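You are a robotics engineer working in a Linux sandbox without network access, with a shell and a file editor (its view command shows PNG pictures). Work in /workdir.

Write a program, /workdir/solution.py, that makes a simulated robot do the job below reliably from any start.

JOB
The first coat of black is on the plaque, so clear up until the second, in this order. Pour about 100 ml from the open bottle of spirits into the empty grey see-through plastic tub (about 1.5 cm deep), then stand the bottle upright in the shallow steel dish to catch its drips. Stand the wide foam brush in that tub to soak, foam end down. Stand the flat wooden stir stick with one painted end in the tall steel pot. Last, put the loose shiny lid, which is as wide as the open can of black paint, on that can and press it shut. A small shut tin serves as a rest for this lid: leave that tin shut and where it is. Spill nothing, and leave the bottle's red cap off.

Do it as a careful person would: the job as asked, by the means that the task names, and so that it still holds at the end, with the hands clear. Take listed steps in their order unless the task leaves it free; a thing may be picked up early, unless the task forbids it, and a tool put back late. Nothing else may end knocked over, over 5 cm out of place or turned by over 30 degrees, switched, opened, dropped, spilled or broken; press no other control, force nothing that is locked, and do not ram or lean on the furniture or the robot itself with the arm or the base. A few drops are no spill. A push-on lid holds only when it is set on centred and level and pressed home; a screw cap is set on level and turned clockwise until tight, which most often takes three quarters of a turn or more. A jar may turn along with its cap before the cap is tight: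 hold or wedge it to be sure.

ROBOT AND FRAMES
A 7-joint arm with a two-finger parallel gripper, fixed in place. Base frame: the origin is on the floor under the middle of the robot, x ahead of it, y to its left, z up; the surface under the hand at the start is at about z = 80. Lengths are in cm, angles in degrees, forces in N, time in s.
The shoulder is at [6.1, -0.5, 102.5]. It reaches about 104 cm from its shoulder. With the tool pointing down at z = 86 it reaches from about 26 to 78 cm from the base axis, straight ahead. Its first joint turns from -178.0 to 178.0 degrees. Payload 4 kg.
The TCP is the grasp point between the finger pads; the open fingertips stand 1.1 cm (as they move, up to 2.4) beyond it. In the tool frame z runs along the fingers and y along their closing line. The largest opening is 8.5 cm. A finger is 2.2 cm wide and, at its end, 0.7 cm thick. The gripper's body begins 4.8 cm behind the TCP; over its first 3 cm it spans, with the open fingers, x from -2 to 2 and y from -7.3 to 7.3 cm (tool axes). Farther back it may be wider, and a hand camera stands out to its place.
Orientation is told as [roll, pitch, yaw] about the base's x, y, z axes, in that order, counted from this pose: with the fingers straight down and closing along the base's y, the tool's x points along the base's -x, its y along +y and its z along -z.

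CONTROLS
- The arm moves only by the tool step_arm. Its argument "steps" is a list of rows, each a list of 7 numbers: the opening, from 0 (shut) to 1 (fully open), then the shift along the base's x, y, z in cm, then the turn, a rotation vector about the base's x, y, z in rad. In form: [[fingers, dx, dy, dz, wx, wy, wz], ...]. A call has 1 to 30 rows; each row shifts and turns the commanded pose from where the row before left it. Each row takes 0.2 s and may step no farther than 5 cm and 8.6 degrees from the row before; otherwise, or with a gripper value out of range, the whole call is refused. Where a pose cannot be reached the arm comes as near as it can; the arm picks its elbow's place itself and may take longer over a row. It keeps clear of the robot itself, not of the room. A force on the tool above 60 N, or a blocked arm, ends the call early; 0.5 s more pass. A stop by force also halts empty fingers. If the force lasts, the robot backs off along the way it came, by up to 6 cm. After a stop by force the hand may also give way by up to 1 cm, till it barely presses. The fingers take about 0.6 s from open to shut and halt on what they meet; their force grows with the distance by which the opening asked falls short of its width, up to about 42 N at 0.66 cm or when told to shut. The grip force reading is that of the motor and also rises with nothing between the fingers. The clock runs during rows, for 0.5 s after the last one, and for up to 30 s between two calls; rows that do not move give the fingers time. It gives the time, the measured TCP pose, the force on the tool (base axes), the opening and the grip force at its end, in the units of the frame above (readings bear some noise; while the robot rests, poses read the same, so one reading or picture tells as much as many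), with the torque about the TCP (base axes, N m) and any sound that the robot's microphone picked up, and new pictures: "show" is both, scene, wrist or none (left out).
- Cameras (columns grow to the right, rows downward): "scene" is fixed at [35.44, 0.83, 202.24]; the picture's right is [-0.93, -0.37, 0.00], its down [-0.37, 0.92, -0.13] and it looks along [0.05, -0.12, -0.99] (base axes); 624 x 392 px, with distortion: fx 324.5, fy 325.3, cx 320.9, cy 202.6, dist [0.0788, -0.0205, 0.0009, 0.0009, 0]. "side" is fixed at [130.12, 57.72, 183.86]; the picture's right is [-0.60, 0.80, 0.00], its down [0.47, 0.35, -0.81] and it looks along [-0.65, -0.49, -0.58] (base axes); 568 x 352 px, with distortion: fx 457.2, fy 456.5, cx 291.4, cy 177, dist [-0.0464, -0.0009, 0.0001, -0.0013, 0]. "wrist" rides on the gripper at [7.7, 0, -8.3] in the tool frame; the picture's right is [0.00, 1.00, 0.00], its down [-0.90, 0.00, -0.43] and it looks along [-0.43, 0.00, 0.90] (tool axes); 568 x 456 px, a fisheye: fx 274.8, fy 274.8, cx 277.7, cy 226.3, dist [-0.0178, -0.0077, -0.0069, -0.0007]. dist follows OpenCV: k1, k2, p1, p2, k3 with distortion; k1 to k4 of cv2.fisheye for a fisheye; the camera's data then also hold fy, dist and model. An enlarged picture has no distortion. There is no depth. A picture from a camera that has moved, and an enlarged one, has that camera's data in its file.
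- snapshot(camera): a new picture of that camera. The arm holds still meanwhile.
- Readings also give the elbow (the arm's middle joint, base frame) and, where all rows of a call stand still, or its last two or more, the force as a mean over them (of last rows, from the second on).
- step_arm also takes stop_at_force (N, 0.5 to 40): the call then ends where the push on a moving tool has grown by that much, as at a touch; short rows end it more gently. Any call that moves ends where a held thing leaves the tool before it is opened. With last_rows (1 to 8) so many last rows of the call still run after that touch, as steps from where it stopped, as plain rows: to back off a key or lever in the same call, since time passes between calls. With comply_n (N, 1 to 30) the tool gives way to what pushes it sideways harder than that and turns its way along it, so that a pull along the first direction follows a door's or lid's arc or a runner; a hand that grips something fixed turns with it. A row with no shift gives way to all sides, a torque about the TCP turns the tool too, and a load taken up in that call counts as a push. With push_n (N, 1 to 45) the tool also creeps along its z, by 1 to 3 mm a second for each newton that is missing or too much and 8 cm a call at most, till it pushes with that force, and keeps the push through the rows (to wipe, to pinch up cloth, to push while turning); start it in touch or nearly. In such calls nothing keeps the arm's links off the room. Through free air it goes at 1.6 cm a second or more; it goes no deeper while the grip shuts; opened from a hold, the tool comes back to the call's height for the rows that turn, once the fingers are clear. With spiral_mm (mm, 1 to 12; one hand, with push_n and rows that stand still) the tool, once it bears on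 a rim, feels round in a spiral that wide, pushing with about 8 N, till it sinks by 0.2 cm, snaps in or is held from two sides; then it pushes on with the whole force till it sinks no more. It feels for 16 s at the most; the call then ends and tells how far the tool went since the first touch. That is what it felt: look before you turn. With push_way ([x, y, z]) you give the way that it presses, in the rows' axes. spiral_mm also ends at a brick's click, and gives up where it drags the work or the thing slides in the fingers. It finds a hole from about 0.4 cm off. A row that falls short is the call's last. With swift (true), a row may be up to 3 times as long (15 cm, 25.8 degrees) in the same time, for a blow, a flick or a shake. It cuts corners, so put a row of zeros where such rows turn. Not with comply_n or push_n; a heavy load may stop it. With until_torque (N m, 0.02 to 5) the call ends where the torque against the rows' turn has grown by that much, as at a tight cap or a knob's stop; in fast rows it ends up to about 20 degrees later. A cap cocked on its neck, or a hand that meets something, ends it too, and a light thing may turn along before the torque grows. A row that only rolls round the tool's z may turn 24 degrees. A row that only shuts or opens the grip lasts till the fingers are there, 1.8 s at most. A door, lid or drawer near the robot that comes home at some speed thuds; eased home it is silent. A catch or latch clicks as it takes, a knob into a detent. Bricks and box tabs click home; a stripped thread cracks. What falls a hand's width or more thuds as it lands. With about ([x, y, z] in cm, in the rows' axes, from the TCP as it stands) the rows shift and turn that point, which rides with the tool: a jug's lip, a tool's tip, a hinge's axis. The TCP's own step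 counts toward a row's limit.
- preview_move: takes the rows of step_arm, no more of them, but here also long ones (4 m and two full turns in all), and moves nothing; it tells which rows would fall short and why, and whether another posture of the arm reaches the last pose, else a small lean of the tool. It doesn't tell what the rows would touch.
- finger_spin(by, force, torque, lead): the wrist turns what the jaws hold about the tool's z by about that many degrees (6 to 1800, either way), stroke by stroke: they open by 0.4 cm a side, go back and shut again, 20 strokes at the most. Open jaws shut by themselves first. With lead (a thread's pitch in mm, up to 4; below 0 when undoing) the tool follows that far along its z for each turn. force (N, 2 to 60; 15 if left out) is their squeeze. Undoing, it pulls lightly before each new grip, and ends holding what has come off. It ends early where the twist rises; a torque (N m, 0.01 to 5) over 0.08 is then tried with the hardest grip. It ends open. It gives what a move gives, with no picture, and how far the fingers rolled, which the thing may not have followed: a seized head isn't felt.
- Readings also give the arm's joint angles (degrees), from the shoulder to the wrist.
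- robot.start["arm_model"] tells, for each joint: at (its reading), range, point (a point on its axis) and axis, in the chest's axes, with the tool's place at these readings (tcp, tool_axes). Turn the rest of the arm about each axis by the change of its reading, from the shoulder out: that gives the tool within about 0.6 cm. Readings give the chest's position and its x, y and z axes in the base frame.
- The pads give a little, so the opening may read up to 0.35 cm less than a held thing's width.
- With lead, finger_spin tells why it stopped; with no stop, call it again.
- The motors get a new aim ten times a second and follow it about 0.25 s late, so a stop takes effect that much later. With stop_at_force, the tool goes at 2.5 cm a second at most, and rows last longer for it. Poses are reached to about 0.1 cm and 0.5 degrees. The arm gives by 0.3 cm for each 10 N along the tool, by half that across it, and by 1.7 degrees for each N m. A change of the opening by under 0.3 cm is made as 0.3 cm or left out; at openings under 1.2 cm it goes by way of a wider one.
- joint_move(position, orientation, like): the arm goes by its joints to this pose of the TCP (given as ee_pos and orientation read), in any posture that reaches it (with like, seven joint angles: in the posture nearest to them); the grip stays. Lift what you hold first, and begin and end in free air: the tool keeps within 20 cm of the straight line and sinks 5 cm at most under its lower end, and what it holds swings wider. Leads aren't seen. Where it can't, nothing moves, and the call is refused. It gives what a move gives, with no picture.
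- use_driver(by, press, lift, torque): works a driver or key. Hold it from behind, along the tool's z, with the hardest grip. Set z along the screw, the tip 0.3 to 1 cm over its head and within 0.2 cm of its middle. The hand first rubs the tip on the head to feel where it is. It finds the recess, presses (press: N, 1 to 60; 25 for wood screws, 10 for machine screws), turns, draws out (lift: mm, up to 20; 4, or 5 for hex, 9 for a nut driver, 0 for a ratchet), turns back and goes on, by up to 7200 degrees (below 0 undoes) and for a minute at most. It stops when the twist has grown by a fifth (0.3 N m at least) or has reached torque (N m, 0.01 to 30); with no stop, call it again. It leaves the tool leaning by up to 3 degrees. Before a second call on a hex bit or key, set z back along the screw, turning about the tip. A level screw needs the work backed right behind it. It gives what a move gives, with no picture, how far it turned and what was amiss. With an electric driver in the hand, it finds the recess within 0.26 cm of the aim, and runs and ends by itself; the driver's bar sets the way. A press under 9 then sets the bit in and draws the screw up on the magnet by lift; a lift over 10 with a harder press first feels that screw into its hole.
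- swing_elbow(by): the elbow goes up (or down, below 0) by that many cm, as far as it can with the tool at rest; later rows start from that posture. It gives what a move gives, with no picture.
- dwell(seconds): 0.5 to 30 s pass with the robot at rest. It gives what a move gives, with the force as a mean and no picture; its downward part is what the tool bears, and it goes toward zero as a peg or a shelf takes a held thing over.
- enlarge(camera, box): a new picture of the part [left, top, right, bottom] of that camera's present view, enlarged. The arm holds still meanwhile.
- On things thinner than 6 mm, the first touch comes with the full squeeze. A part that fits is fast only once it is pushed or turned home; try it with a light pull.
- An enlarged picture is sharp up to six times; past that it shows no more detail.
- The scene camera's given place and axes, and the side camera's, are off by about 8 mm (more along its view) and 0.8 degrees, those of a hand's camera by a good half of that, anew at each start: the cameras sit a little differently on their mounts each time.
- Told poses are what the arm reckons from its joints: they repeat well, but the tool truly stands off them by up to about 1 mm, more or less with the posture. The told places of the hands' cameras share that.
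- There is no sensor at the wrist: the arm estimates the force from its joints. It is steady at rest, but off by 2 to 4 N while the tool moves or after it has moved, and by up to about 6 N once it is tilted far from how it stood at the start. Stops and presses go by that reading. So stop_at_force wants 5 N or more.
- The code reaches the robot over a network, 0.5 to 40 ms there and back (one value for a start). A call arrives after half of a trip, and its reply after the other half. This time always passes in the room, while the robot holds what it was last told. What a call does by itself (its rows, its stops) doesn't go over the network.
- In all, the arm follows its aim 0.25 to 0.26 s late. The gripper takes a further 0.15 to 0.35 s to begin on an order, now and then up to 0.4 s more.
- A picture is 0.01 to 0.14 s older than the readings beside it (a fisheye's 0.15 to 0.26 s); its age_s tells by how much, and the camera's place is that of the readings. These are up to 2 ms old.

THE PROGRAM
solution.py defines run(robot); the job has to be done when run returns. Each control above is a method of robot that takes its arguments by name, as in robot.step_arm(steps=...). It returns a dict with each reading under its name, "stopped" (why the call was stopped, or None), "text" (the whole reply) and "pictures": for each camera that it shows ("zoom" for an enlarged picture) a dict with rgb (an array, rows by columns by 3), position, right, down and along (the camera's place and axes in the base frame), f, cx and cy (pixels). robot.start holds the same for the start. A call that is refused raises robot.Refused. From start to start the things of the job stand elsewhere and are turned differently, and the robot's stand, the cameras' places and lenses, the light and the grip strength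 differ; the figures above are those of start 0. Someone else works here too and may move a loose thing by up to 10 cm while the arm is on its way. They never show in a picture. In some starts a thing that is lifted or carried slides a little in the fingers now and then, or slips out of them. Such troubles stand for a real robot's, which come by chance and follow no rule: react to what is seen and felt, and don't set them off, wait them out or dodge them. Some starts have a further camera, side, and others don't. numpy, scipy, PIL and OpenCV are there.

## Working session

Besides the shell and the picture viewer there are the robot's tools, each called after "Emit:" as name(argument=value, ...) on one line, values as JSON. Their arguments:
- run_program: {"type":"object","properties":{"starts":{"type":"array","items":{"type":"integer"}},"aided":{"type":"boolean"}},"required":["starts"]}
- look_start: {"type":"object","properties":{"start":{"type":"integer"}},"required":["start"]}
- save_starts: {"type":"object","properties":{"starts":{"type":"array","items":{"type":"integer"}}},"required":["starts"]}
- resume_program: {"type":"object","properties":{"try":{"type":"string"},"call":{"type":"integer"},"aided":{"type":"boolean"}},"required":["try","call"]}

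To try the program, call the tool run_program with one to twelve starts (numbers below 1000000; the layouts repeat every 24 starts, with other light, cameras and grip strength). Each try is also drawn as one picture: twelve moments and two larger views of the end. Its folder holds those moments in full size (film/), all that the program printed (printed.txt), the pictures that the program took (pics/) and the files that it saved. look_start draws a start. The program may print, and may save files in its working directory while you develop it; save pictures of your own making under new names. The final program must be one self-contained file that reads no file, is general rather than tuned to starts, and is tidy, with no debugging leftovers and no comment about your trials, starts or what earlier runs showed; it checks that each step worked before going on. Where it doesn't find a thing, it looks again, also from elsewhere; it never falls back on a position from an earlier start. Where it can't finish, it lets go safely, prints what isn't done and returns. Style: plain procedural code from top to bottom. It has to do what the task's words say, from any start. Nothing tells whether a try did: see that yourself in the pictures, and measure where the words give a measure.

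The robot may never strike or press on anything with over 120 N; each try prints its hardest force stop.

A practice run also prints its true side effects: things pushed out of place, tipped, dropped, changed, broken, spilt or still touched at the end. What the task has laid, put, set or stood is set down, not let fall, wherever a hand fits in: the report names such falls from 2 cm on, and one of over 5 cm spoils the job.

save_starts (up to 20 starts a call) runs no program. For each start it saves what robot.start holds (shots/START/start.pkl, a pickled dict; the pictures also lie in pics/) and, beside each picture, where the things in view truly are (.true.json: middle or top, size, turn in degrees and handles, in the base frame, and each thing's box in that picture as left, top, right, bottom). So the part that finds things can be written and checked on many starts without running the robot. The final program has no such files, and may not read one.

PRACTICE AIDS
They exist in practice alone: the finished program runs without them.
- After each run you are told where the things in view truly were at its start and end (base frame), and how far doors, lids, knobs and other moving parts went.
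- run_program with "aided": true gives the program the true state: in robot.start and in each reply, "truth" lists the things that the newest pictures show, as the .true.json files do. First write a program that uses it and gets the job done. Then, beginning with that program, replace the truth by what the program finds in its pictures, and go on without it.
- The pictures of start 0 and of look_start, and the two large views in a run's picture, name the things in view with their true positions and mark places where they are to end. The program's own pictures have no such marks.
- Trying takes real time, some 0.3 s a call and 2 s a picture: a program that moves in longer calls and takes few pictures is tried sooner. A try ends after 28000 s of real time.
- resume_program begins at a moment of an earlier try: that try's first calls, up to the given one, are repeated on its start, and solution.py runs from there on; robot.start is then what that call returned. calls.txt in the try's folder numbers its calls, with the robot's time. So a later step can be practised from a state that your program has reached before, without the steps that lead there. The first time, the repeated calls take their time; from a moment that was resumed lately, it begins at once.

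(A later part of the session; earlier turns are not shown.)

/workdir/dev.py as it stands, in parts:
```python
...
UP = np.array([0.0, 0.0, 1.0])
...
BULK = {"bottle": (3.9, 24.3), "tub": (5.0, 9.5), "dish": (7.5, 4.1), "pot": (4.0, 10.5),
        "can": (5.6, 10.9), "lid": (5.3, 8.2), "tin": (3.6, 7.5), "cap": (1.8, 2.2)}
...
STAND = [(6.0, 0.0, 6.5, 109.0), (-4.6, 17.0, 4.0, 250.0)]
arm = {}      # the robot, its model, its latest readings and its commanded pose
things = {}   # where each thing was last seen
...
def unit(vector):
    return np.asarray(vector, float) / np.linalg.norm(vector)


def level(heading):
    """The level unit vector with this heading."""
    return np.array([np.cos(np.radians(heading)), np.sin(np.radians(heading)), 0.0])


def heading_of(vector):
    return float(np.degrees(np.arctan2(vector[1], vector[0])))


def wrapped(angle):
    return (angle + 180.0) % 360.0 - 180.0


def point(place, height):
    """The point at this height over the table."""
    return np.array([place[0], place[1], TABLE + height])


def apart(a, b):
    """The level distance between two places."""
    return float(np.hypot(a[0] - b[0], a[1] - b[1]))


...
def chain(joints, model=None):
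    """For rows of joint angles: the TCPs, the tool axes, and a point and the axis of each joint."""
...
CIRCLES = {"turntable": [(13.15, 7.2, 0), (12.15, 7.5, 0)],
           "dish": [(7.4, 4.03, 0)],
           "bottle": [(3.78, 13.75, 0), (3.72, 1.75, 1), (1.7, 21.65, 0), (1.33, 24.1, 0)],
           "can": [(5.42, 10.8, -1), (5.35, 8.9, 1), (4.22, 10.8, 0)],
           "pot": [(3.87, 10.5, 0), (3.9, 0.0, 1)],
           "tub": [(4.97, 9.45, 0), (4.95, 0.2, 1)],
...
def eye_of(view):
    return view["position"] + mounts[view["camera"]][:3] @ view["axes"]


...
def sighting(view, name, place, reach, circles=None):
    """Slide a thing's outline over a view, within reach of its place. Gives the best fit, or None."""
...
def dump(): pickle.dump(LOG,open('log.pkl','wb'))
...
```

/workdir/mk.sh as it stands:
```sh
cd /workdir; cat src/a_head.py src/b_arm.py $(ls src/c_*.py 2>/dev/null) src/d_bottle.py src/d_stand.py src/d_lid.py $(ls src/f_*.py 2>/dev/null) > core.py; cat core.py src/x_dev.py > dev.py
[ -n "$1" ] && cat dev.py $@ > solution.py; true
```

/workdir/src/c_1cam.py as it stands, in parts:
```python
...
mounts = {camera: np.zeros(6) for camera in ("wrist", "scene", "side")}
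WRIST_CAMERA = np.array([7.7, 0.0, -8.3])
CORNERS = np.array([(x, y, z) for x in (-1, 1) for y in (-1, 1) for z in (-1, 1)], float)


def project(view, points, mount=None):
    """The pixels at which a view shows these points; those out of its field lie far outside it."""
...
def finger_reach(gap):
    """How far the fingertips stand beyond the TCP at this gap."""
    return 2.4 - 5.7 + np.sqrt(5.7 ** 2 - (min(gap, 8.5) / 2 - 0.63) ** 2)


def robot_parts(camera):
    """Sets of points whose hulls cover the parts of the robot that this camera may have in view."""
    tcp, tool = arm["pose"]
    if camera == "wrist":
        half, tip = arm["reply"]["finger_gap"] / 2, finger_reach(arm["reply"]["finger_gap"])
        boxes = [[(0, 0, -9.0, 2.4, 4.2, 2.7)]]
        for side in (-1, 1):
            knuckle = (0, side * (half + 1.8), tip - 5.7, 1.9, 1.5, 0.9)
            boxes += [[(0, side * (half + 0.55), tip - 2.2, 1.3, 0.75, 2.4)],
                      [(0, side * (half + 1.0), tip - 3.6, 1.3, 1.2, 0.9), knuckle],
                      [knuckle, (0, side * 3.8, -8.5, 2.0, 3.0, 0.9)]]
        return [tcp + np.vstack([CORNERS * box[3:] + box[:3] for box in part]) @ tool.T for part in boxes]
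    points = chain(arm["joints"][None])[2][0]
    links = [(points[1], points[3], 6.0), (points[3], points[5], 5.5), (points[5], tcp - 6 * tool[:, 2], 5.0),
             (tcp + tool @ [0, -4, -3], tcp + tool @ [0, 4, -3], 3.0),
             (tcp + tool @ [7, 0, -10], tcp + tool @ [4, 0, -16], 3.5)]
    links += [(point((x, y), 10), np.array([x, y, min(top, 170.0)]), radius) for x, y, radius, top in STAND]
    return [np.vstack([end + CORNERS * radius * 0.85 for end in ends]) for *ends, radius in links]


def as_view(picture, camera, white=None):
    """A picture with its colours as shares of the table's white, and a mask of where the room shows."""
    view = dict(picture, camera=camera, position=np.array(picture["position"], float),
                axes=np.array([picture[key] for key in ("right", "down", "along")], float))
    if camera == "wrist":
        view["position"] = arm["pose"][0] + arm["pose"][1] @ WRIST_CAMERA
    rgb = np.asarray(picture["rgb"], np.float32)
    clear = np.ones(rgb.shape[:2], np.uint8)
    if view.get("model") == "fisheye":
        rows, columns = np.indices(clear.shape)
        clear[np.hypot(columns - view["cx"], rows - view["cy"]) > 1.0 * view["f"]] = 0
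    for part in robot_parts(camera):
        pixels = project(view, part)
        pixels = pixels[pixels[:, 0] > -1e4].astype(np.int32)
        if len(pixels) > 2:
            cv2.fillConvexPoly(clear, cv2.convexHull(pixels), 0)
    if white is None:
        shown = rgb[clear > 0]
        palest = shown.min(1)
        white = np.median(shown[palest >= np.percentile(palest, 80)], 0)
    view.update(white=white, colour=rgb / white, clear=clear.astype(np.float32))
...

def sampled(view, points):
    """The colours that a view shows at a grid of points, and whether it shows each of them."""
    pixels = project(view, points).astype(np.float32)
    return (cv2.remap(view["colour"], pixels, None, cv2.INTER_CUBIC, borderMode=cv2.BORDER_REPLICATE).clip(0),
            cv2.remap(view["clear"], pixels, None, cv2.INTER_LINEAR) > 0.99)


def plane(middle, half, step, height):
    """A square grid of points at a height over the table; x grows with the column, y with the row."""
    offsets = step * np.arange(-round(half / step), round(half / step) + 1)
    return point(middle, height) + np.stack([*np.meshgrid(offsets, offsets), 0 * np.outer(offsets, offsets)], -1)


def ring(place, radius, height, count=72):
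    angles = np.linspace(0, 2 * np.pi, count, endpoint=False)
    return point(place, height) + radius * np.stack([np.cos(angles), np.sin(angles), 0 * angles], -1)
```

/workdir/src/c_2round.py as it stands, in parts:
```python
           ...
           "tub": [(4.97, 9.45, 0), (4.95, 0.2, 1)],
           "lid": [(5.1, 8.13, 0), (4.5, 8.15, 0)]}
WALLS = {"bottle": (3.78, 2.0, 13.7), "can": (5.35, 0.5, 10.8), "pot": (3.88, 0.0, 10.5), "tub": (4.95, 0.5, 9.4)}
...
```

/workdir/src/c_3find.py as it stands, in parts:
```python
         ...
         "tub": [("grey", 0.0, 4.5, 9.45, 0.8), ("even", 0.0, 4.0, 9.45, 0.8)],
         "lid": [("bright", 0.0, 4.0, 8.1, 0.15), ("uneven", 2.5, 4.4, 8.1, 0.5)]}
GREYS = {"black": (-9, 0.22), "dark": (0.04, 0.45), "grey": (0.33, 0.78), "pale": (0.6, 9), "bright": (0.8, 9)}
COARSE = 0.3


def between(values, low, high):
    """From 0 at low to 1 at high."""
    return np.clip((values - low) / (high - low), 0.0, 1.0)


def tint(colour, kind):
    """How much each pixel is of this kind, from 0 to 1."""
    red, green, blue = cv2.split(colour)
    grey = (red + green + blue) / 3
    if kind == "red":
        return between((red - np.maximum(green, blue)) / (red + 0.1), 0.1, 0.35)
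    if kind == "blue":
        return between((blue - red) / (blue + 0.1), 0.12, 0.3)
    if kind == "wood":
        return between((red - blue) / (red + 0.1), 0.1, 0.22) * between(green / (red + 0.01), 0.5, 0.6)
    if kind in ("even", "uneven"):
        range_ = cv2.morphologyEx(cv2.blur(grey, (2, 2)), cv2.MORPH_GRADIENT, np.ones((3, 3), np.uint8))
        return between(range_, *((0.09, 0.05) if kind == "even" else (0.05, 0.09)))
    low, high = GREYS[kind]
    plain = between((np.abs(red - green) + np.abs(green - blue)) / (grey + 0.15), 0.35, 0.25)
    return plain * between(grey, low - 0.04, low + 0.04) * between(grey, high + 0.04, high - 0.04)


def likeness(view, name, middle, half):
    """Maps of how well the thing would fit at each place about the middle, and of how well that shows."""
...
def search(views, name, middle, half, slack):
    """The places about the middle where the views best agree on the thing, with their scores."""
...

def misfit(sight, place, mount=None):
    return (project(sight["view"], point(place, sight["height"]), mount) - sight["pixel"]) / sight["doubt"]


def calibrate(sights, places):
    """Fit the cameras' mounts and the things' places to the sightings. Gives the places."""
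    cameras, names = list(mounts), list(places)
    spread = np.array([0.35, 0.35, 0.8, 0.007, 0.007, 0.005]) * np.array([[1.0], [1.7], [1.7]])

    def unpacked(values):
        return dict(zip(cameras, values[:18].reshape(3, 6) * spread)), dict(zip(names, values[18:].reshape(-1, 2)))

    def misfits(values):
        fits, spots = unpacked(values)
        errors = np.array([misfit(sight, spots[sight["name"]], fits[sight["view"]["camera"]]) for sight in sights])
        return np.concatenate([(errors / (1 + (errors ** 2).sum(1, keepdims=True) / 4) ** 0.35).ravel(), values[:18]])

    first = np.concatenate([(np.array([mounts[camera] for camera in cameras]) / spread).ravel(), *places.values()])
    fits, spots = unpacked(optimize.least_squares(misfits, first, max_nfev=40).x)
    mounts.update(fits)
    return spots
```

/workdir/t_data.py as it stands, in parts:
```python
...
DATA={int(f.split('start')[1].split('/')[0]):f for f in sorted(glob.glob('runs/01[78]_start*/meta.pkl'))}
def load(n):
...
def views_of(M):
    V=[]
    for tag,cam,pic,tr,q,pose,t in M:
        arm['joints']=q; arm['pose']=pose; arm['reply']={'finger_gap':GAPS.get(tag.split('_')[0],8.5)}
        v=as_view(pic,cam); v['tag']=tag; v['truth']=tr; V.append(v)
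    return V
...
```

View /tmp/m.png

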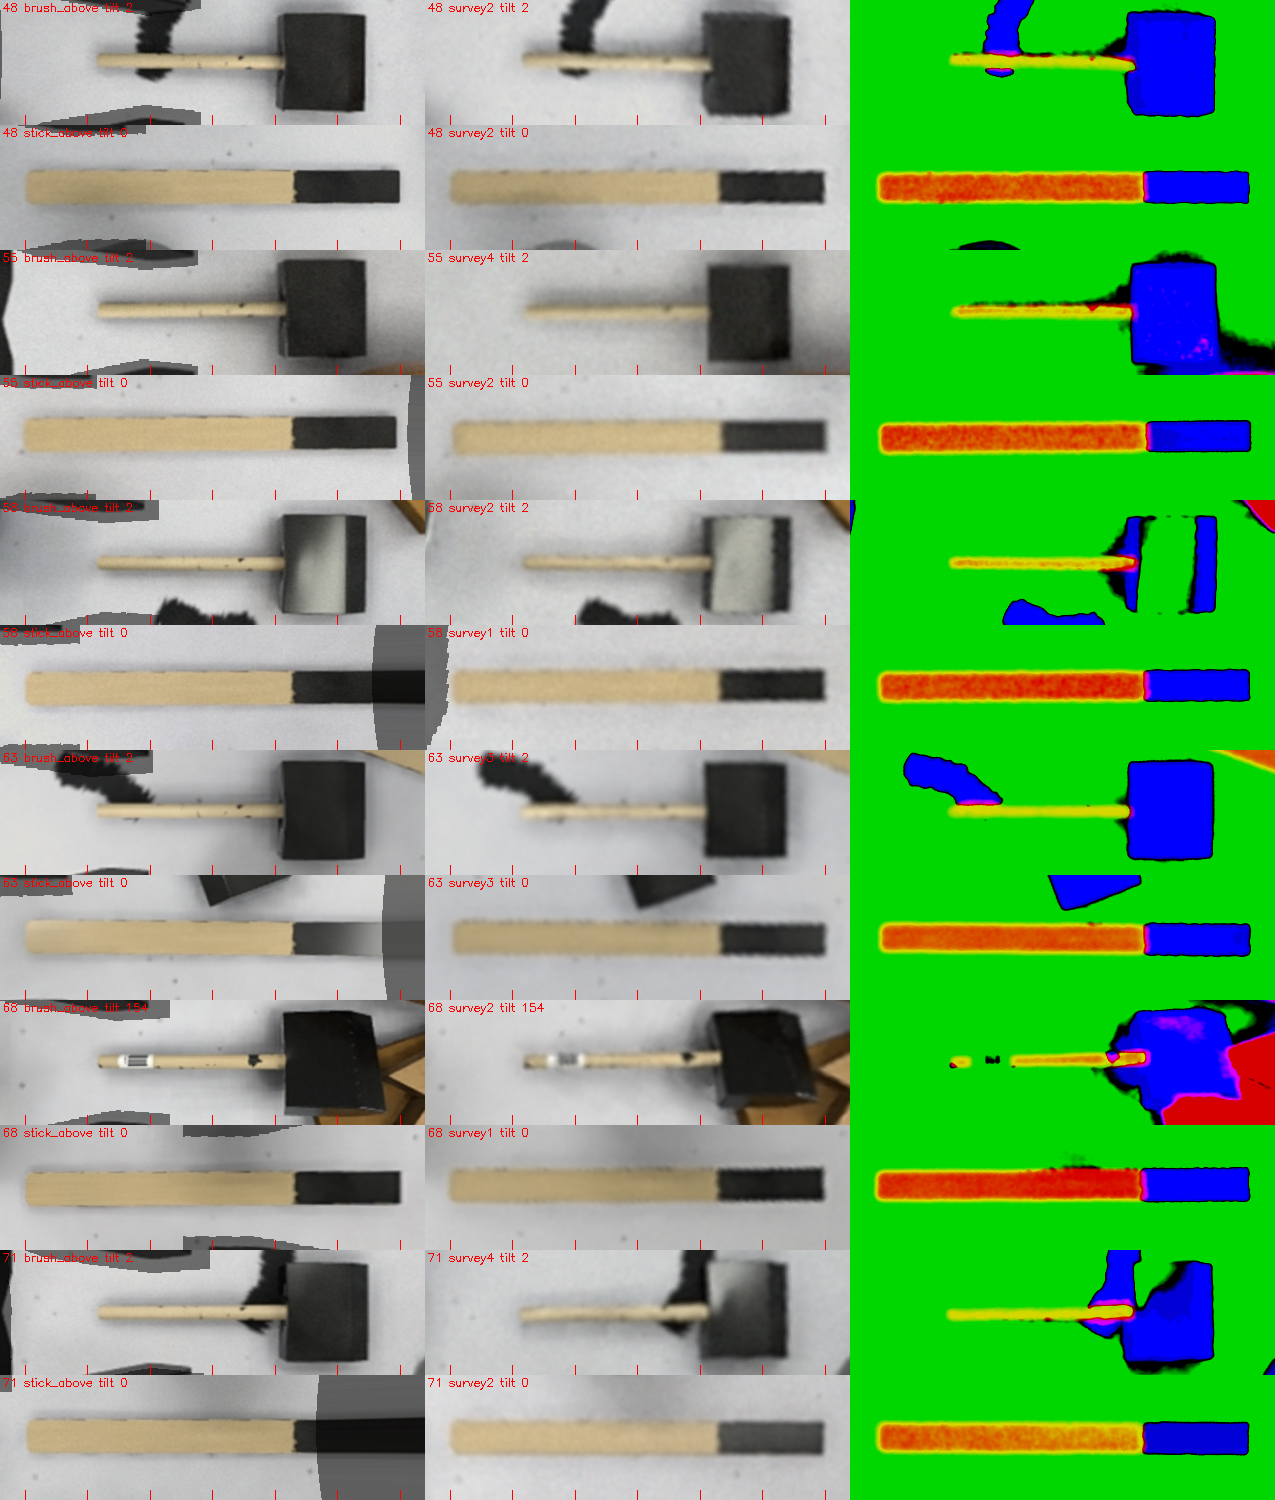

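```bash
cd /workdir && python - <<'EOF'
s=open('src/c_1cam.py').read()
old=s[s.index('def robot_parts'):s.index('def sampled')]
new='''def robot_parts(camera):
    """Sets of points whose hulls cover the parts of the robot that this camera may have in view."""
    tcp, tool = arm["pose"]
    if camera == "wrist":
        half, tip = arm["reply"]["finger_gap"] / 2, finger_reach(arm["reply"]["finger_gap"])
        boxes = [[(0, 0, -9.0, 2.4, 4.2, 2.7)]]
        for side in (-1, 1):
            knuckle = (0, side * (half + 1.8), tip - 5.7, 1.9, 1.5, 0.9)
            boxes += [[(0, side * (half + 0.55), tip - 2.2, 1.3, 0.75, 2.4)],
                      [(0, side * (half + 1.0), tip - 3.6, 1.3, 1.2, 0.9), knuckle],
                      [knuckle, (0, side * 3.8, -8.5, 2.0, 3.0, 0.9)]]
        return [tcp + np.vstack([CORNERS * box[3:] + box[:3] for box in part]) @ tool.T for part in boxes]
    points = chain(arm["joints"][None])[2][0]
    links = [(points[1], points[3], 6.0), (points[3], points[5], 5.5), (points[5], tcp - 8 * tool[:, 2], 5.0),
             (tcp + tool @ [0, -4, -3], tcp + tool @ [0, 4, -3], 2.8),
             (tcp + tool @ [7, 0, -10], tcp + tool @ [4, 0, -16], 3.5)]
    links += [(point((x, y), 10), np.array([x, y, min(top, 170.0)]), radius) for x, y, radius, top in STAND]
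    return [np.vstack([end + BALL * radius for end in ends]) for *ends, radius in links]


def masked(view, parts):
    """The view without what these sets of points cover."""
    clear = view["clear"].copy()
    for part in parts:
        pixels = project(view, part)
        pixels = pixels[pixels[:, 0] > -1e4].astype(np.int32)
        if len(pixels) > 2:
            cv2.fillConvexPoly(clear, cv2.convexHull(pixels), 0.0)
    return dict(view, clear=clear)


def as_view(picture, camera, white=None):
    """A picture with its colours as shares of the table's white, and a mask of where the room shows."""
    rgb = np.asarray(picture["rgb"], np.float32)
    view = dict(picture, camera=camera, position=np.array(picture["position"], float),
                axes=np.array([picture[key] for key in ("right", "down", "along")], float),
                clear=np.ones(rgb.shape[:2], np.float32))
    if camera == "wrist":
        view["position"] = arm["pose"][0] + arm["pose"][1] @ WRIST_CAMERA
    if view.get("model") == "fisheye":
        rows, columns = np.indices(rgb.shape[:2])
        view["clear"][np.hypot(columns - view["cx"], rows - view["cy"]) > view["f"]] = 0
    view = masked(view, robot_parts(camera))
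    if white is None:
        shown = rgb[view["clear"] > 0]
        palest = shown.min(1)
        white = np.median(shown[palest >= np.percentile(palest, 80)], 0)
    return dict(view, white=white, colour=rgb / white)


'''
s=s.replace(old,new)
s=s.replace("for z in (-1, 1)], float)\n","for z in (-1, 1)], float)\nBALL = 1.1 * np.vstack([CORNERS / np.sqrt(3), np.eye(3), -np.eye(3)])\n")
open('src/c_1cam.py','w').write(s)
s=open('src/c_3find.py').read()
s=s.replace('''    if kind == "wood":
        return between((red - blue) / (red + 0.1), 0.1, 0.22) * between(green / (red + 0.01), 0.5, 0.6)
''','''    if kind == "wood":
        return between((red - blue) / (red + 0.1), 0.1, 0.22) * between(green / (red + 0.01), 0.5, 0.6)
    if kind == "pale wood":
        return between(red - blue, 0.03, 0.2) * between((red - blue) / (red + 0.1), 0.55, 0.45)
''')
open('src/c_3find.py','w').write(s)
EOF
cat > src/c_4long.py <<'EOF'


# ---------------------------------------------------------------- seeing the brush and the stick

# Along each, from its middle: where the bare wood begins and ends, and where the black part ends;
# half the width of the wood and of the black part; the height and the rise (cm per cm) as it lies.
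BARS = {"brush": {"from": -9.2, "to": 5.3, "tip": 11.8, "half": 0.55, "broad": 3.7, "height": 0.8, "rise": 0.03},
        "stick": {"from": -15.0, "to": 6.5, "tip": 15.0, "half": 1.3, "broad": 1.3, "height": 0.3, "rise": 0.0}}


def standing_parts():
    return [np.vstack([ring(things[name], radius, at, 12) for at in (0, height)])
            for name, (radius, height) in BULK.items() if name in things and name != "cap"]


def table_maps(views, middle, half):
    """Maps of the table's pale wood, any wood and black, as the views show it together."""
    grid, total, weights = plane(middle, half, COARSE, 0.5), 0.0, 1e-3
    for view in views:
        colour, shown = sampled(masked(view, standing_parts()), grid)
        rays = eye_of(view) - grid
        distance = np.linalg.norm(rays, axis=2)
        weight = (shown * np.minimum(view["f"] * rays[..., 2] / distance ** 2, 6.0) ** 2)[..., None]
        kinds = [tint(colour, "pale wood"), tint(colour, "wood"), between(colour.max(2), 0.6, 0.35)]
        total, weights = total + weight * np.dstack(kinds), weights + weight
    return (total / weights).astype(np.float32)


def bar_search(views, name, middle, half):
    """The best score, middle and direction for the brush or stick lying on the table."""
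    bar, maps = BARS[name], table_maps(views, middle, half)
    spots = np.argwhere(cv2.blur(maps[..., 0], (2, 2)) - 0.5 * cv2.blur(maps[..., 1], (21, 21)) > 0.25)[:, ::-1]
    if not len(spots):
        return 0.0, None, None
    spots = spots[::len(spots) // 5000 + 1].astype(np.float32)
    centre = (bar["from"] + bar["to"]) / 2
    wood, black = np.linspace(bar["from"] + 0.5, bar["to"] - 0.5, 12), np.linspace(bar["to"] + 1, bar["tip"] - 1, 4)
    inner, outer = bar["half"] - 0.5, bar["half"] + 0.8
    probes = [[(s, t) for s in lengths for t in widths] for lengths, widths in (
        (wood, (-inner, inner)), (wood, (outer,)), (wood, (-outer,)),
        (black, (0.7 - bar["broad"], bar["broad"] - 0.7)), ((bar["from"] - 1, bar["to"] + 1), (-inner, inner)))]
    best = 0.0, None, None
    for heading in range(0, 360, 3):
        axes = np.array([level(heading), level(heading + 90)])[:, :2]
        inside, left, right, tip, ends = (
            cv2.remap(maps, spots[:, None] + ((np.array(part) - [centre, 0]) @ axes / COARSE).astype(np.float32),
                      None, cv2.INTER_LINEAR).mean(1) for part in probes)
        scores = (inside[:, 0] - np.maximum(left[:, 1], right[:, 1]) - 0.3 * ends[:, 0]) * (0.3 + 0.7 * tip[:, 2])
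        if scores.max() > best[0]:
            place = middle + (spots[scores.argmax()] - len(maps) // 2) * COARSE - centre * axes[0]
            best = float(scores.max()), point(place, bar["height"]), unit(level(heading) + bar["rise"] * UP)
    return best


def bar_scores(view, wood, name, middles, alongs, flat):
    """For each pose of the brush or stick: how well its wood stands out in a view, and how much shows."""
    bar = BARS[name]
    across = np.cross(alongs, flat if name == "stick" else eye_of(view) - middles)
    across /= np.linalg.norm(across, axis=1, keepdims=True)
    edges = [(s, side * bar["half"], 0, side) for s in np.linspace(bar["from"] + 0.6, bar["to"] - 0.6, 12)
             for side in (-1, 1)]
    edges += [(bar[end], t * bar["half"], way, 0) for end, way in (("from", -1), ("to", 1)) for t in (-0.4, 0, 0.4)]
    edges = np.array(edges)
    probes = edges[:, :2] + np.array([[-0.12, -0.3, -0.5], [0.12, 0.3, 0.5]])[..., None, None] * edges[:, 2:]
    points = middles[:, None] + probes.reshape(-1, 2) @ np.stack([alongs, across], 1)
    values, shown = (part.reshape(len(middles), 2, -1) for part in sampled(dict(view, colour=wood), points))
    shown = shown.all(1)
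    return ((values[:, 0] - values[:, 1]) * shown).mean(1), shown.mean(1)


def bar_fit(views, name, middle, along, moves, flat=UP):
    """Fit the pose of the brush or stick to the views. Gives the score, the middle and the direction.

    Each row of moves is a way in which it may be off: a shift of its middle and one of its direction.
    """
    woods = [tint(view["colour"], "pale wood") for view in views]
    weights = [min(view["f"] / np.linalg.norm(eye_of(view) - middle), 15.0) for view in views]
    chance = np.random.default_rng(0)
    mean, spread = np.zeros(len(moves)), np.eye(len(moves))
    for _ in range(12):
        amounts = chance.multivariate_normal(mean, spread, 400)
        changes = amounts @ moves
        middles, alongs = middle + changes[:, :3], along + changes[:, 3:]
        alongs /= np.linalg.norm(alongs, axis=1, keepdims=True)
        found, shown = sum(weight * np.array(bar_scores(view, wood, name, middles, alongs, flat))
                           for view, wood, weight in zip(views, woods, weights))
        scores = found / (shown + 1.0)
        best = np.argsort(0.002 * (amounts ** 2).sum(1) - scores)[:40]
        mean, spread = amounts[best].mean(0), 1.5 * np.cov(amounts[best].T)
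    change = mean @ moves
    return float(scores[best].mean()), middle + change[:3], unit(along + change[3:])


def lying_moves(name, along, reach):
    """The ways in which the brush or stick may lie otherwise on the table."""
    across, tilt = unit(np.cross(UP, along)), 0.05 if name == "brush" else 1e-3
    return np.array([[*along * reach, 0, 0, 0], [*across * reach, 0, 0, 0], [0, 0, 0, *across * reach / 12],
                     [*-BARS[name]["from"] * tilt * UP, *tilt * UP]])
EOF
sh mk.sh; cat > t_14.py <<'EOF'
from t_data import *
from multiprocessing import Pool
CAL={r[0]:r[1] for r in pickle.load(open('cal2.pkl','rb'))}
def job(n):
    cv2.setNumThreads(1)
    M,P,T=load(n); A=views_of(M)
    V=[v for v in A if (v['camera']=='wrist' and v['tag'][:2] in('su','st') and v['tag']!='stick_above') or (v['camera']=='scene' and v['tag']=='survey4')]
    for k in mounts: mounts[k]=CAL[n][k].copy()
    F={k:P[k] for k in CIRCLES if k!='turntable'}
    F=calibrate([s for v in V for k in F for s in [sighting(v,k,F[k],.7)] if s and s['score']>.1],F); things.update(F)
    out=f'{n} '; t0=time.time()
    for k in BARS:
        sc,m,a=bar_search(V,k,np.array([25,-10]),80); t=level(T[k]['yaw']); u=np.cross(UP,t)
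        d=lambda m,a:f"({(m-point(P[k],0))@t:5.2f} {(m-point(P[k],0))@u:5.2f} {wrapped(heading_of(a)-T[k]['yaw']):4.1f} z{m[2]-80:.1f})"
        out+=f"{k} {sc:.2f} "
        sc,m,a=bar_fit([masked(v,standing_parts()) for v in V],k,m,a,lying_moves(k,a,.6)); out+=f"{sc:.2f}{d(m,a)} "
        W=[v for v in A if v['tag']==k+'_above']
        if W: sc,m,a=bar_fit(W,k,m,a,lying_moves(k,a,.6)[:3]); out+=f"{sc:.2f}{d(m,a)} "
        # false alarm level
        things['x']=0; V2=[masked(v,[point(P[k],.5)+np.array([[s*t+w*u for s in(-16,16) for w in(-2,2)]])[0]]) for v in V]; out+=f"fa {bar_search(V2,k,np.array([25,-10]),80)[0]:.2f}| "
    return out+f' {time.time()-t0:.0f}s'
if __name__=='__main__':
    for o in Pool(2).imap(job,list(DATA)): print(o,flush=True)
EOF
OMP_NUM_THREADS=1 python t_14.py
```

```text
48 brush 0.83 0.68( 0.05 -0.02  0.2 z0.8) 0.81(-0.12 -0.04  0.7 z0.8) fa 0.24| stick 1.00 0.76( 0.03 -0.03  0.1 z0.3) 0.84(-0.01  0.00  0.1 z0.3) fa 0.24|  9s
50 brush 0.90 0.73( 0.03 -0.08  0.2 z1.1) 0.80(-0.05 -0.12 -0.4 z1.1) fa 0.23| stick 0.96 0.74( 0.04 -0.05  0.0 z0.3) 0.81( 0.02  0.02  0.2 z0.3) fa 0.24|  8s
51 brush 0.85 0.71( 0.13 -0.13 -0.2 z1.1) fa 0.31| stick 0.97 0.68( 0.06  0.14 -0.0 z0.3) fa 0.24|  8s
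52 brush 0.86 0.75( 0.08 -0.08  0.2 z1.0) fa 0.23| stick 0.99 0.71(-0.05  0.09 -0.1 z0.3) fa 0.23|  9s
53 brush 0.79 0.75(-0.01 -0.04 -0.7 z0.9) 0.81(-0.15  0.03 -0.3 z0.9) fa 0.22| stick 0.85 0.73( 0.07 -0.01  0.0 z0.3) 0.84(-0.04 -0.04  0.0 z0.3) fa 0.26|  9s
54 brush 0.80 0.68(-0.14 -0.10  1.0 z1.1) 0.82( 0.03 -0.06  0.1 z1.1) fa 0.24| stick 0.97 0.75( 0.05  0.05  0.1 z0.3) 0.86( 0.06  0.01  0.1 z0.3) fa 0.28|  7s
55 brush 0.96 0.63(-0.02 -0.02 -0.4 z0.8) 0.79(-0.20 -0.14 -0.1 z0.8) fa 0.23| stick 0.82 0.69(-0.00 -0.02 -0.2 z0.3) 0.78(-0.29 -0.19 -0.3 z0.3) fa 0.27|  9s
56 brush 0.87 0.72( 0.00  0.19 -0.3 z1.0) 0.80(-0.07  0.06  0.1 z1.0) fa 0.24| stick 0.98 0.76( 0.07  0.04  0.1 z0.3) 0.89(-0.01 -0.14  0.0 z0.3) fa 0.26|  7s
57 brush 0.57 0.74(-0.02  0.02  0.3 z0.9) 0.79(-0.13 -0.02  0.1 z0.9) fa 0.23| stick 0.82 0.72( 0.12  0.06  0.4 z0.3) 0.88( 0.15  0.04  0.4 z0.3) fa 0.22|  9s
58 brush 0.70 0.67( 0.45  0.02  0.3 z0.9) 0.80(-0.14  0.01  0.3 z0.9) fa 0.24| stick 0.83 0.69( 0.03 -0.14 -0.2 z0.3) 0.83( 0.01  0.00 -0.2 z0.3) fa 0.20|  10s
59 brush 0.95 0.69( 0.21  0.01 -0.2 z0.8) 0.79(-0.02  0.05 -0.3 z0.8) fa 0.21| stick 0.81 0.71( 0.13 -0.07  0.1 z0.3) 0.81( 0.18 -0.13 -0.3 z0.3) fa 0.26|  9s
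60 brush 0.83 0.69( 0.04 -0.23 -0.9 z1.2) 0.82(-0.01 -0.17 -0.3 z1.2) fa 0.24| stick 0.94 0.75( 0.18  0.10  0.3 z0.3) 0.89( 0.11 -0.00  0.2 z0.3) fa 0.22|  8s
61 brush 0.68 0.65( 0.15 -0.03  0.2 z0.9) 0.78(-0.10  0.06  0.3 z0.9) fa 0.24| stick 0.98 0.71( 0.20  0.03  0.1 z0.3) 0.86( 0.14 -0.07 -0.1 z0.3) fa 0.19|  8s
62 brush 0.89 0.70(-0.20  0.08  0.5 z0.8) 0.79( 0.01  0.06  0.5 z0.8) fa 0.27| stick 0.75 0.72(-0.05 -0.07  0.2 z0.3) 0.83(-0.09 -0.13  0.2 z0.3) fa 0.25|  7s
63 brush 0.83 0.68(-0.12  0.02  0.4 z1.2) 0.83(-0.03 -0.09  0.1 z1.2) fa 0.24| stick 0.70 0.73(-0.00  0.02  0.5 z0.3) 0.85( 0.05  0.09  0.5 z0.3) fa 0.24|  9s
64 brush 0.86 0.72(-0.20  0.26 -0.4 z1.0) 0.54( 0.14  0.15 -0.4 z1.0) fa 0.24| stick 0.98 0.74( 0.17  0.06  0.0 z0.3) 0.89(-0.02  0.02 -0.1 z0.3) fa 0.24|  9s
65 brush 0.73 0.65( 0.03  0.07 -0.9 z1.0) 0.79(-0.23  0.04 -0.4 z1.0) fa 0.52| stick 0.90 0.71( 0.13  0.04  0.0 z0.3) 0.86( 0.08  0.04  0.0 z0.3) fa 0.21|  8s
66 brush 0.89 0.66(-0.04 -0.04 -0.4 z1.0) 0.82(-0.27  0.06 -0.1 z1.0) fa 0.21| stick 0.81 0.76(-0.08 -0.01  0.0 z0.3) 0.84(-0.04 -0.02 -0.0 z0.3) fa 0.24|  8s
67 brush 0.76 0.70( 0.02 -0.07  0.4 z1.2) 0.84(-0.03 -0.10  0.1 z1.2) fa 0.21| stick 0.82 0.73( 0.11 -0.11  0.1 z0.3) 0.85( 0.07 -0.09  0.1 z0.3) fa 0.22|  8s
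68 brush 0.49 0.62( 0.30 -0.21 -0.2 z2.0) 0.70( 0.19 -0.08 -0.3 z2.0) fa 0.21| stick 0.88 0.73(-0.20 -0.04 -0.2 z0.3) 0.81( 0.01  0.01 -0.3 z0.3) fa 0.22|  9s
69 brush 0.86 0.71( 0.10 -0.04  0.6 z0.9) 0.79(-0.12  0.02  0.6 z0.9) fa 0.15| stick 0.73 0.75(-0.12 -0.02  0.1 z0.3) 0.79(-0.05  0.03  0.0 z0.3) fa 0.24|  7s
70 brush 0.68 0.67( 0.02  0.04 -0.2 z1.1) 0.79(-0.08 -0.18  0.1 z1.1) fa 0.22| stick 0.95 0.69( 0.08  0.16 -0.1 z0.3) 0.84( 0.04  0.07 -0.4 z0.3) fa 0.20|  10s
71 brush 0.88 0.72(-0.10  0.05  0.1 z1.0) 0.80( 0.35  0.02 -0.1 z1.0) fa 0.24| stick 0.96 0.73( 0.01  0.05  0.3 z0.3) 0.86( 0.07 -0.03  0.2 z0.3) fa 0.25|  8s
75 brush 0.85 0.74( 0.08 -0.14 -0.0 z1.1) 0.83(-0.07 -0.10 -0.3 z1.1) fa 0.23| stick 0.97 0.71( 0.14  0.08  0.2 z0.3) 0.88( 0.06  0.01  0.1 z0.3) fa 0.23|  8s
```

```bash
cd /workdir
grep -v "^  " runs/007_start24/out.txt | cut -c1-220 | sed -n 1,45p; ls runs/007_start24/pics | tail -8; python - <<'EOF'
import json
print(json.load(open('/workdir/runs/007_start24/pics/183_zoom.json')))
EOF
```

```text
2.06
7.12
grip 24.1 [59.05, 28.18, 89.45] F [-0.34, 1.81, -2.37] T [-0.19, -0.33, -0.06] gap 7.12 20.6  
6.49
{'name': 'spirits bottle', 'centre': [59.2, 28.1, 104.6], 'size': [7.6, 7.6, 24.3], 'yaw': -37.0, 'tilt': 0, 'foot_top_z': [92.4, 116.8]}
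72 38.9 [65.13, 15.64, 92.96] F [1.0, 0.5, -5.4] T [-0.32, -0.47, 0.12] gap 7.12 20.2  
72 [5.86 5.86 5.89 5.88 5.87 5.88 5.86] 48.7 {}
74 50.0 [65.1, 15.69, 92.75] F [1.2, 1.1, -5.4] T [-0.14, -0.48, -0.11] gap 7.12 20.6  
74 [5.22 5.23 5.23 5.23 5.24 5.24 5.24] 59.8 {}
76 60.8 [65.21, 15.76, 92.48] F [1.3, 1.3, -5.8] T [-0.19, -0.47, 0.04] gap 7.12 20.3  
76 [5.63 5.63 5.64 5.66 5.66 5.67 5.69] 70.5 {}
78 71.8 [65.19, 15.75, 92.29] F [0.4, 0.9, -5.6] T [-0.12, -0.46, 0.18] gap 7.12 20.2  
78 [5.46 5.47 5.47 5.47 5.47 5.49 5.51] 81.5 {}
80 82.8 [65.29, 15.93, 92.48] F [0.8, 0.0, -5.2] T [-0.15, -0.47, 0.12] gap 7.12 20.6  
80 [5.26 5.26 5.28 5.3  5.3  5.33 5.36] 92.5 {}
82 93.6 [65.29, 15.91, 92.7] F [-0.3, 0.9, -6.6] T [-0.3, -0.55, 0.0] gap 7.12 20.2  
82 [6.63 6.67 6.67 6.67 6.65 6.66 6.66] 103.3 {}
84 104.6 [65.34, 15.99, 92.93] F [0.7, 0.5, -6.5] T [-0.16, -0.59, -0.04] gap 7.12 19.9  
84 [6.46 6.46 6.46 6.46 6.44 6.44 6.44] 114.3 {}
86 115.4 [65.35, 16.08, 93.12] F [0.9, 0.1, -6.5] T [-0.13, -0.6, 0.09] gap 7.12 20.2  
86 [6.43 6.43 6.43 6.42 6.41 6.37 6.34] 125.1 {}
88 126.4 [65.34, 16.08, 93.36] F [0.8, -0.3, -6.2] T [-0.12, -0.6, 0.07] gap 7.12 20.8  
88 [6.16 6.12 6.07 6.05 6.01 5.99 5.95] 136.1 {}
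90 137.3 [65.38, 16.08, 93.54] F [0.8, 0.9, -5.9] T [-0.11, -0.55, 0.01] gap 7.12 20.5  
90 [5.78 5.72 5.67 5.61 5.54 5.49 5.42] 147.1 {}
92 148.1 [65.4, 16.09, 94.05] F [0.9, 1.0, -6.0] T [-0.1, -0.56, -0.22] gap 7.12 21.2  
92 [6.   5.9  5.84 5.79 5.75 5.73 5.69] 157.8 {}
down 174.4 [30.53, 14.83, 89.96] F [0.7, 2.2, -1.1] T [-0.02, -0.23, 0.04] gap 7.12 20.4 stopped in row 8: the force on the tool changed by as much as was asked; the commanded pose now lies on the row's line, as far alon
171_zoom.json
171_zoom.png
173_wrist.json
173_wrist.png
182_wrist.json
182_wrist.png
183_zoom.json
183_zoom.png
{'position': [40.84, 2.7, 113.32], 'right': [0.0793, -0.9968, -0.0019], 'down': [-0.9402, -0.0742, -0.3322], 'along': [0.3311, 0.0281, -0.9432], 'f': 969.7, 'cx': 288.6, 'cy': 410.4, 'age_s': 0.171}
```

View /workdir/runs/007_start24/pics/183_zoom.png

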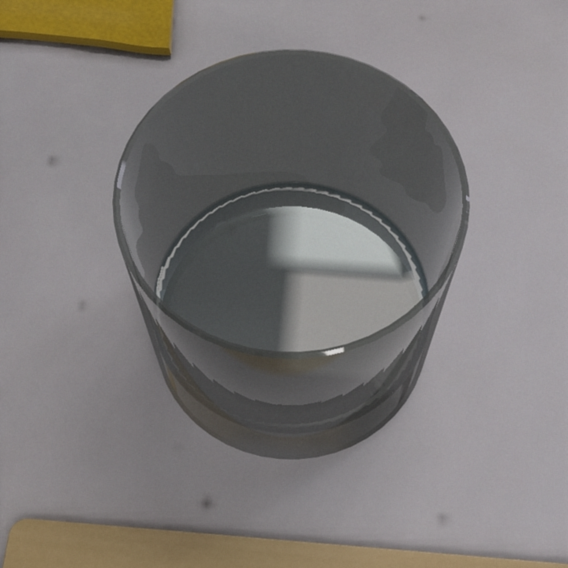

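```bash
cd /workdir && python - <<'EOF'
s=open('src/c_2round.py').read()
s=s.replace('''           "lid": [(5.1, 8.13, 0), (4.5, 8.15, 0)]}''','''           "lid": [(5.1, 8.13, 0), (4.5, 8.15, 0)],
           "cap": [(1.72, 2.1, 0)]}''')
open('src/c_2round.py','w').write(s)
s=open('src/c_3find.py').read()
s=s.replace('''("uneven", 2.5, 4.4, 8.1, 0.5)]}''','''("uneven", 2.5, 4.4, 8.1, 0.5)],
         "cap": [("red", 0.0, 1.3, 2.1, 0.8), ("pale", 2.5, 4.0, 0.0, 0.4)]}''')
open('src/c_3find.py','w').write(s)
EOF
sh mk.sh; cat > t_15.py <<'EOF'
from t_data import *
from multiprocessing import Pool
CAL={r[0]:r[1] for r in pickle.load(open('cal2.pkl','rb'))}
# single-view search scores near the true place (calibrated), and best false score within 12 cm
def job(n):
    cv2.setNumThreads(1)
    M,P,T=load(n); A=views_of(M); out=[]
    for k in mounts: mounts[k]=CAL[n][k].copy()
    for v in A:
        if v['camera']=='scene' and v['tag'] not in('start','bottle_above','lid_above'): continue
        for k in ('dish','bottle','can','pot','tub','lid'):
            sc,w=likeness(v,k,P[k],20); c=len(sc)//2; W=float(w[c,c])
            L=search([v],k,P[k],20,.3); L=[(s,p) for s,p in L if apart(p,P[k])<12 and all(apart(p,P[j])>CIRCLES[j][0][0]+2 for j in CIRCLES if j!=k and j in P and j!='cap')]
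            out.append((n,v['tag'],v['camera'],k,W,max([s for s,p in L if apart(p,P[k])<1]+[0]),max([s for s,p in L if apart(p,P[k])>=1]+[0])))
    return out
if __name__=='__main__':
    R=sum(Pool(2).map(job,list(DATA)),[]); pickle.dump(R,open('/tmp/r15.pkl','wb'))
    for k in ('dish','bottle','can','pot','tub','lid'):
        for cam in('wrist','scene','side'):
            a=np.array([r[4:] for r in R if r[3]==k and r[2]==cam]); g=a[a[:,0]>.7]
            print(k,cam,len(g),'/',len(a),'true',np.percentile(g[:,1],[0,5,25,50]),'false',np.percentile(a[:,2],[90,99,100]))
    for tag,k in(('bottle_above','bottle'),('bottle_ready','bottle'),('lid_above','lid')):
        print(tag,np.array([r[4:] for r in R if r[3]==k and r[2]=='wrist' and r[1]==tag]).T)
EOF
OMP_NUM_THREADS=1 python t_15.py
```

```text
dish wrist 71 / 272 true [0.   0.52 0.61 0.66] false [0.28 0.44 0.48]
dish scene 51 / 66 true [0.   0.   0.57 0.61] false [0.28 0.56 0.57]
dish side 19 / 24 true [0.52 0.53 0.56 0.59] false [0.47 0.49 0.49]
bottle wrist 99 / 272 true [0.05 0.11 0.26 0.44] false [0.06 0.1  0.27]
bottle scene 66 / 66 true [0.   0.   0.   0.03] false [0.06 0.07 0.07]
bottle side 19 / 24 true [0.   0.05 0.12 0.33] false [0.06 0.09 0.09]
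can wrist 75 / 272 true [0.   0.62 0.68 0.71] false [0.22 0.53 0.58]
can scene 66 / 66 true [0.31 0.5  0.58 0.71] false [0.   0.08 0.08]
can side 24 / 24 true [0.   0.72 0.74 0.75] false [0.22 0.58 0.66]
pot wrist 43 / 272 true [0.22 0.6  0.67 0.71] false [0.12 0.37 0.43]
pot scene 65 / 66 true [0.64 0.65 0.68 0.7 ] false [0.17 0.26 0.28]
pot side 14 / 24 true [0.47 0.48 0.59 0.67] false [0.23 0.25 0.25]
tub wrist 107 / 272 true [0.31 0.42 0.49 0.52] false [0.33 0.4  0.42]
tub scene 66 / 66 true [0. 0. 0. 0.] false [0.58 0.6  0.6 ]
tub side 24 / 24 true [0.31 0.38 0.44 0.48] false [0.45 0.46 0.46]
lid wrist 89 / 272 true [0.25 0.45 0.57 0.63] false [0.22 0.32 0.44]
lid scene 63 / 66 true [0.43 0.5  0.55 0.6 ] false [0.2  0.24 0.25]
lid side 23 / 24 true [0.44 0.48 0.54 0.6 ] false [0.22 0.25 0.26]
bottle_above [[1.   1.   1.   1.   1.   1.   1.   1.   1.   1.   1.   1.   1.   1.   1.   1.   1.   1.   1.   1.   1.   1.  ]
 [0.65 0.5  0.61 0.44 0.51 0.58 0.62 0.56 0.57 0.66 0.58 0.63 0.62 0.62 0.63 0.66 0.63 0.65 0.63 0.62 0.58 0.54]
 [0.06 0.06 0.   0.   0.05 0.   0.   0.   0.06 0.   0.   0.   0.07 0.05 0.   0.   0.06 0.   0.   0.1  0.   0.05]]
bottle_ready [[0.46 0.41 0.37 0.45 0.45 0.43 0.4  0.38 0.37 0.42 0.41 0.35 0.39 0.37 0.42 0.42 0.4  0.38 0.39 0.42 0.43 0.4 ]
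 [0.5  0.43 0.43 0.4  0.44 0.44 0.44 0.24 0.45 0.   0.34 0.45 0.44 0.41 0.45 0.47 0.39 0.44 0.38 0.46 0.47 0.36]
 [0.   0.   0.   0.07 0.   0.06 0.   0.   0.   0.25 0.   0.   0.05 0.   0.05 0.   0.   0.06 0.   0.05 0.   0.  ]]
lid_above [[0.28 0.18 0.25 0.2  0.19 0.22 0.33 0.24 0.25 0.35 0.25 0.32 0.32 0.25 0.29 0.27 0.21 0.25 0.2  0.27]
 [0.42 0.28 0.16 0.28 0.   0.35 0.16 0.34 0.36 0.1  0.14 0.42 0.11 0.37 0.35 0.   0.   0.33 0.   0.38]
 [0.22 0.24 0.21 0.22 0.32 0.19 0.12 0.22 0.21 0.17 0.16 0.25 0.16 0.22 0.23 0.44 0.3  0.16 0.29 0.24]]
```

```bash
cd /workdir && python - <<'EOF'
s=open('src/c_3find.py').read()
i=s.index('def misfit(')
s=s[:i]+'''def misfit(sight, place, mount=None):
    return (project(sight["view"], point(place, sight["height"]), mount) - sight["pixel"]) / sight["doubt"]


def softened(errors):
    """Rows of errors, with the large ones counting for less."""
    return (errors / (1 + (errors ** 2).sum(1, keepdims=True) / 4) ** 0.35).ravel()


def place_from(sights, near):
    """The place that best fits these sightings of one thing."""
    return optimize.least_squares(lambda place: softened(np.array([misfit(sight, place) for sight in sights])), near).x


def pinned(views, name, place, reach):
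    """Fit a thing's outline to the views, from within reach of a place. Gives the place and the sightings."""
    sights = []
    for reach in (reach, 0.6):
        sights = [sighting(view, name, place, reach) for view in views]
        sights = [sight for sight in sights if sight and sight["score"] > 0.6 * CLEAR[name]]
        if not sights:
            break
        place = place_from(sights, place)
    return place, sights


def evidence(sights):
    """How surely these sightings show the thing: above 1 is sure."""
    shares = [sight["share"] for sight in sights]
    return sum(sight["score"] / CLEAR[sight["name"]] * share for sight, share in zip(sights, shares)) / (sum(shares) + 0.15)


def is_free(name, place):
    """Whether the thing could stand there, clear of the other round things."""
    mates = {name, {"lid": "tin", "bottle": "dish", "dish": "bottle"}.get(name)}
    return all(apart(place, things[other]) > 0.7 * (CIRCLES[name][0][0] + radius)
               for other, (radius, _) in BULK.items() if other in things and other not in mates)


def spotted(views, name):
    """The place and the sightings of a round thing, where it stood or a little way off; None if not seen."""
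    last = things[name]
    moved = [place for score, place in search(views, name, last, 20, 0.3)
             if score > 0.6 * LIKELY[name] and apart(place, last) < 14 and is_free(name, place)]
    fits = [pinned(views, name, last, 0.6)] + [pinned(views, name, place, 3.0) for place in moved[:2]]
    best = max(fits, key=lambda fit: evidence(fit[1]) * (1.0 if apart(fit[0], last) < 0.7 else 0.85))
    return best if evidence(best[1]) > 1 else None


def calibrate(sights, places):
    """Fit the cameras' mounts and the places to the sightings, each of which names its spot. Gives the places."""
    spread = np.array([0.35, 0.35, 0.8, 0.007, 0.007, 0.005]) * np.array([[1.0], [1.7], [1.7]])

    def unpacked(values):
        return dict(zip(mounts, values[:18].reshape(3, 6) * spread)), dict(zip(places, values[18:].reshape(-1, 2)))

    def misfits(values):
        fits, spots = unpacked(values)
        errors = [misfit(sight, spots[sight["spot"]], fits[sight["view"]["camera"]]) for sight in sights]
        return np.concatenate([softened(np.array(errors)), values[:18]])

    first = np.concatenate([(np.array(list(mounts.values())) / spread).ravel(), *places.values()])
    fits, spots = unpacked(optimize.least_squares(misfits, first, max_nfev=25, ftol=1e-4).x)
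    mounts.update(fits)
    return spots
'''
s=s.replace('COARSE = 0.3\n','''# The least likeness at which each counts as found, and the least score of an outline that clearly fits.
LIKELY = {"turntable": 0.45, "dish": 0.45, "bottle": 0.12, "can": 0.5, "pot": 0.5, "tub": 0.42, "lid": 0.42, "cap": 0.4}
CLEAR = {"dish": 0.18, "bottle": 0.12, "can": 0.2, "pot": 0.18, "tub": 0.14, "lid": 0.18}
COARSE = 0.3
''')
open('src/c_3find.py','w').write(s)
EOF
sh mk.sh; cat > t_16.py <<'EOF'
from t_data import *
from multiprocessing import Pool
CAL={r[0]:r[1] for r in pickle.load(open('cal2.pkl','rb'))}
def job(n):
    cv2.setNumThreads(1); rng=np.random.default_rng(n)
    M,P,T=load(n); A=views_of(M); out=[]
    for k in mounts: mounts[k]=CAL[n][k].copy()
    for tag in('start','bottle_above','lid_above','brush_above','stick_above'):
      for cams in(('scene',),('side',),('wrist',)):
        V=[v for v in A if v['tag']==tag and v['camera'] in cams]
        if not V or (tag=='start' and cams==('wrist',)): continue
        for k in CLEAR:
            for d in(0,rng.uniform(1,10)):
                things.update({j:P[j] for j in CLEAR}); things[k]=P[k]+d*level(rng.uniform(0,360))[:2]
                r=spotted(V,k); vis=sighting(V[0],k,P[k],.6)
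                out.append((n,tag,cams[0],k,d,-1 if r is None else apart(r[0],P[k]),evidence(r[1]) if r else 0,vis['share'] if vis else 0,vis['score'] if vis else 0))
    return out
if __name__=='__main__':
    R=sum(Pool(2).map(job,list(DATA)[::2]),[]); pickle.dump(R,open('/tmp/r16.pkl','wb'))
    for k in CLEAR:
        for cam in('wrist','scene','side'):
          o=f'{k} {cam}'
          for mv in(0,1):
            a=np.array([r[5:] for r in R if r[3]==k and r[2]==cam and (r[4]>0)==mv]); vis=a[:,2]>.8
            o+=f" | n{len(a)} vis{vis.sum()} ok{((a[:,0]>=0)&(a[:,0]<.8)&vis).sum()} wrong{(a[:,0]>=.8).sum()} {a[a[:,0]>=.8][:,:2].round(1).tolist()}"
          print(o)
EOF
time OMP_NUM_THREADS=1 python t_16.py
```

```text
dish wrist | n42 vis0 ok0 wrong0 [] | n42 vis0 ok0 wrong0 []
dish scene | n32 vis23 ok23 wrong0 [] | n32 vis23 ok23 wrong0 []
dish side | n12 vis12 ok12 wrong0 [] | n12 vis12 ok12 wrong0 []
bottle wrist | n42 vis14 ok11 wrong1 [[1.9, 1.7]] | n42 vis14 ok11 wrong2 [[2.5, 1.3], [1.5, 1.7]]
bottle scene | n32 vis31 ok23 wrong0 [] | n32 vis31 ok3 wrong0 []
bottle side | n12 vis12 ok12 wrong0 [] | n12 vis12 ok11 wrong0 []
can wrist | n42 vis14 ok10 wrong3 [[1.0, 1.1], [1.1, 1.2], [1.2, 1.3]] | n42 vis14 ok6 wrong0 []
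can scene | n32 vis32 ok32 wrong0 [] | n32 vis32 ok32 wrong0 []
can side | n12 vis12 ok12 wrong0 [] | n12 vis12 ok12 wrong0 []
pot wrist | n42 vis9 ok7 wrong1 [[0.9, 1.7]] | n42 vis9 ok5 wrong0 []
pot scene | n32 vis32 ok32 wrong0 [] | n32 vis32 ok32 wrong0 []
pot side | n12 vis11 ok11 wrong0 [] | n12 vis11 ok11 wrong0 []
tub wrist | n42 vis11 ok9 wrong0 [] | n42 vis11 ok8 wrong0 []
tub scene | n32 vis32 ok32 wrong0 [] | n32 vis32 ok32 wrong0 []
tub side | n12 vis12 ok11 wrong0 [] | n12 vis12 ok11 wrong0 []
lid wrist | n42 vis19 ok19 wrong0 [] | n42 vis19 ok11 wrong2 [[1.0, 1.5], [0.8, 1.6]]
lid scene | n32 vis31 ok30 wrong0 [] | n32 vis31 ok30 wrong0 []
lid side | n12 vis12 ok12 wrong0 [] | n12 vis12 ok12 wrong0 []
real	0m48.282s
user	1m32.786s
sys	0m0.662s
```

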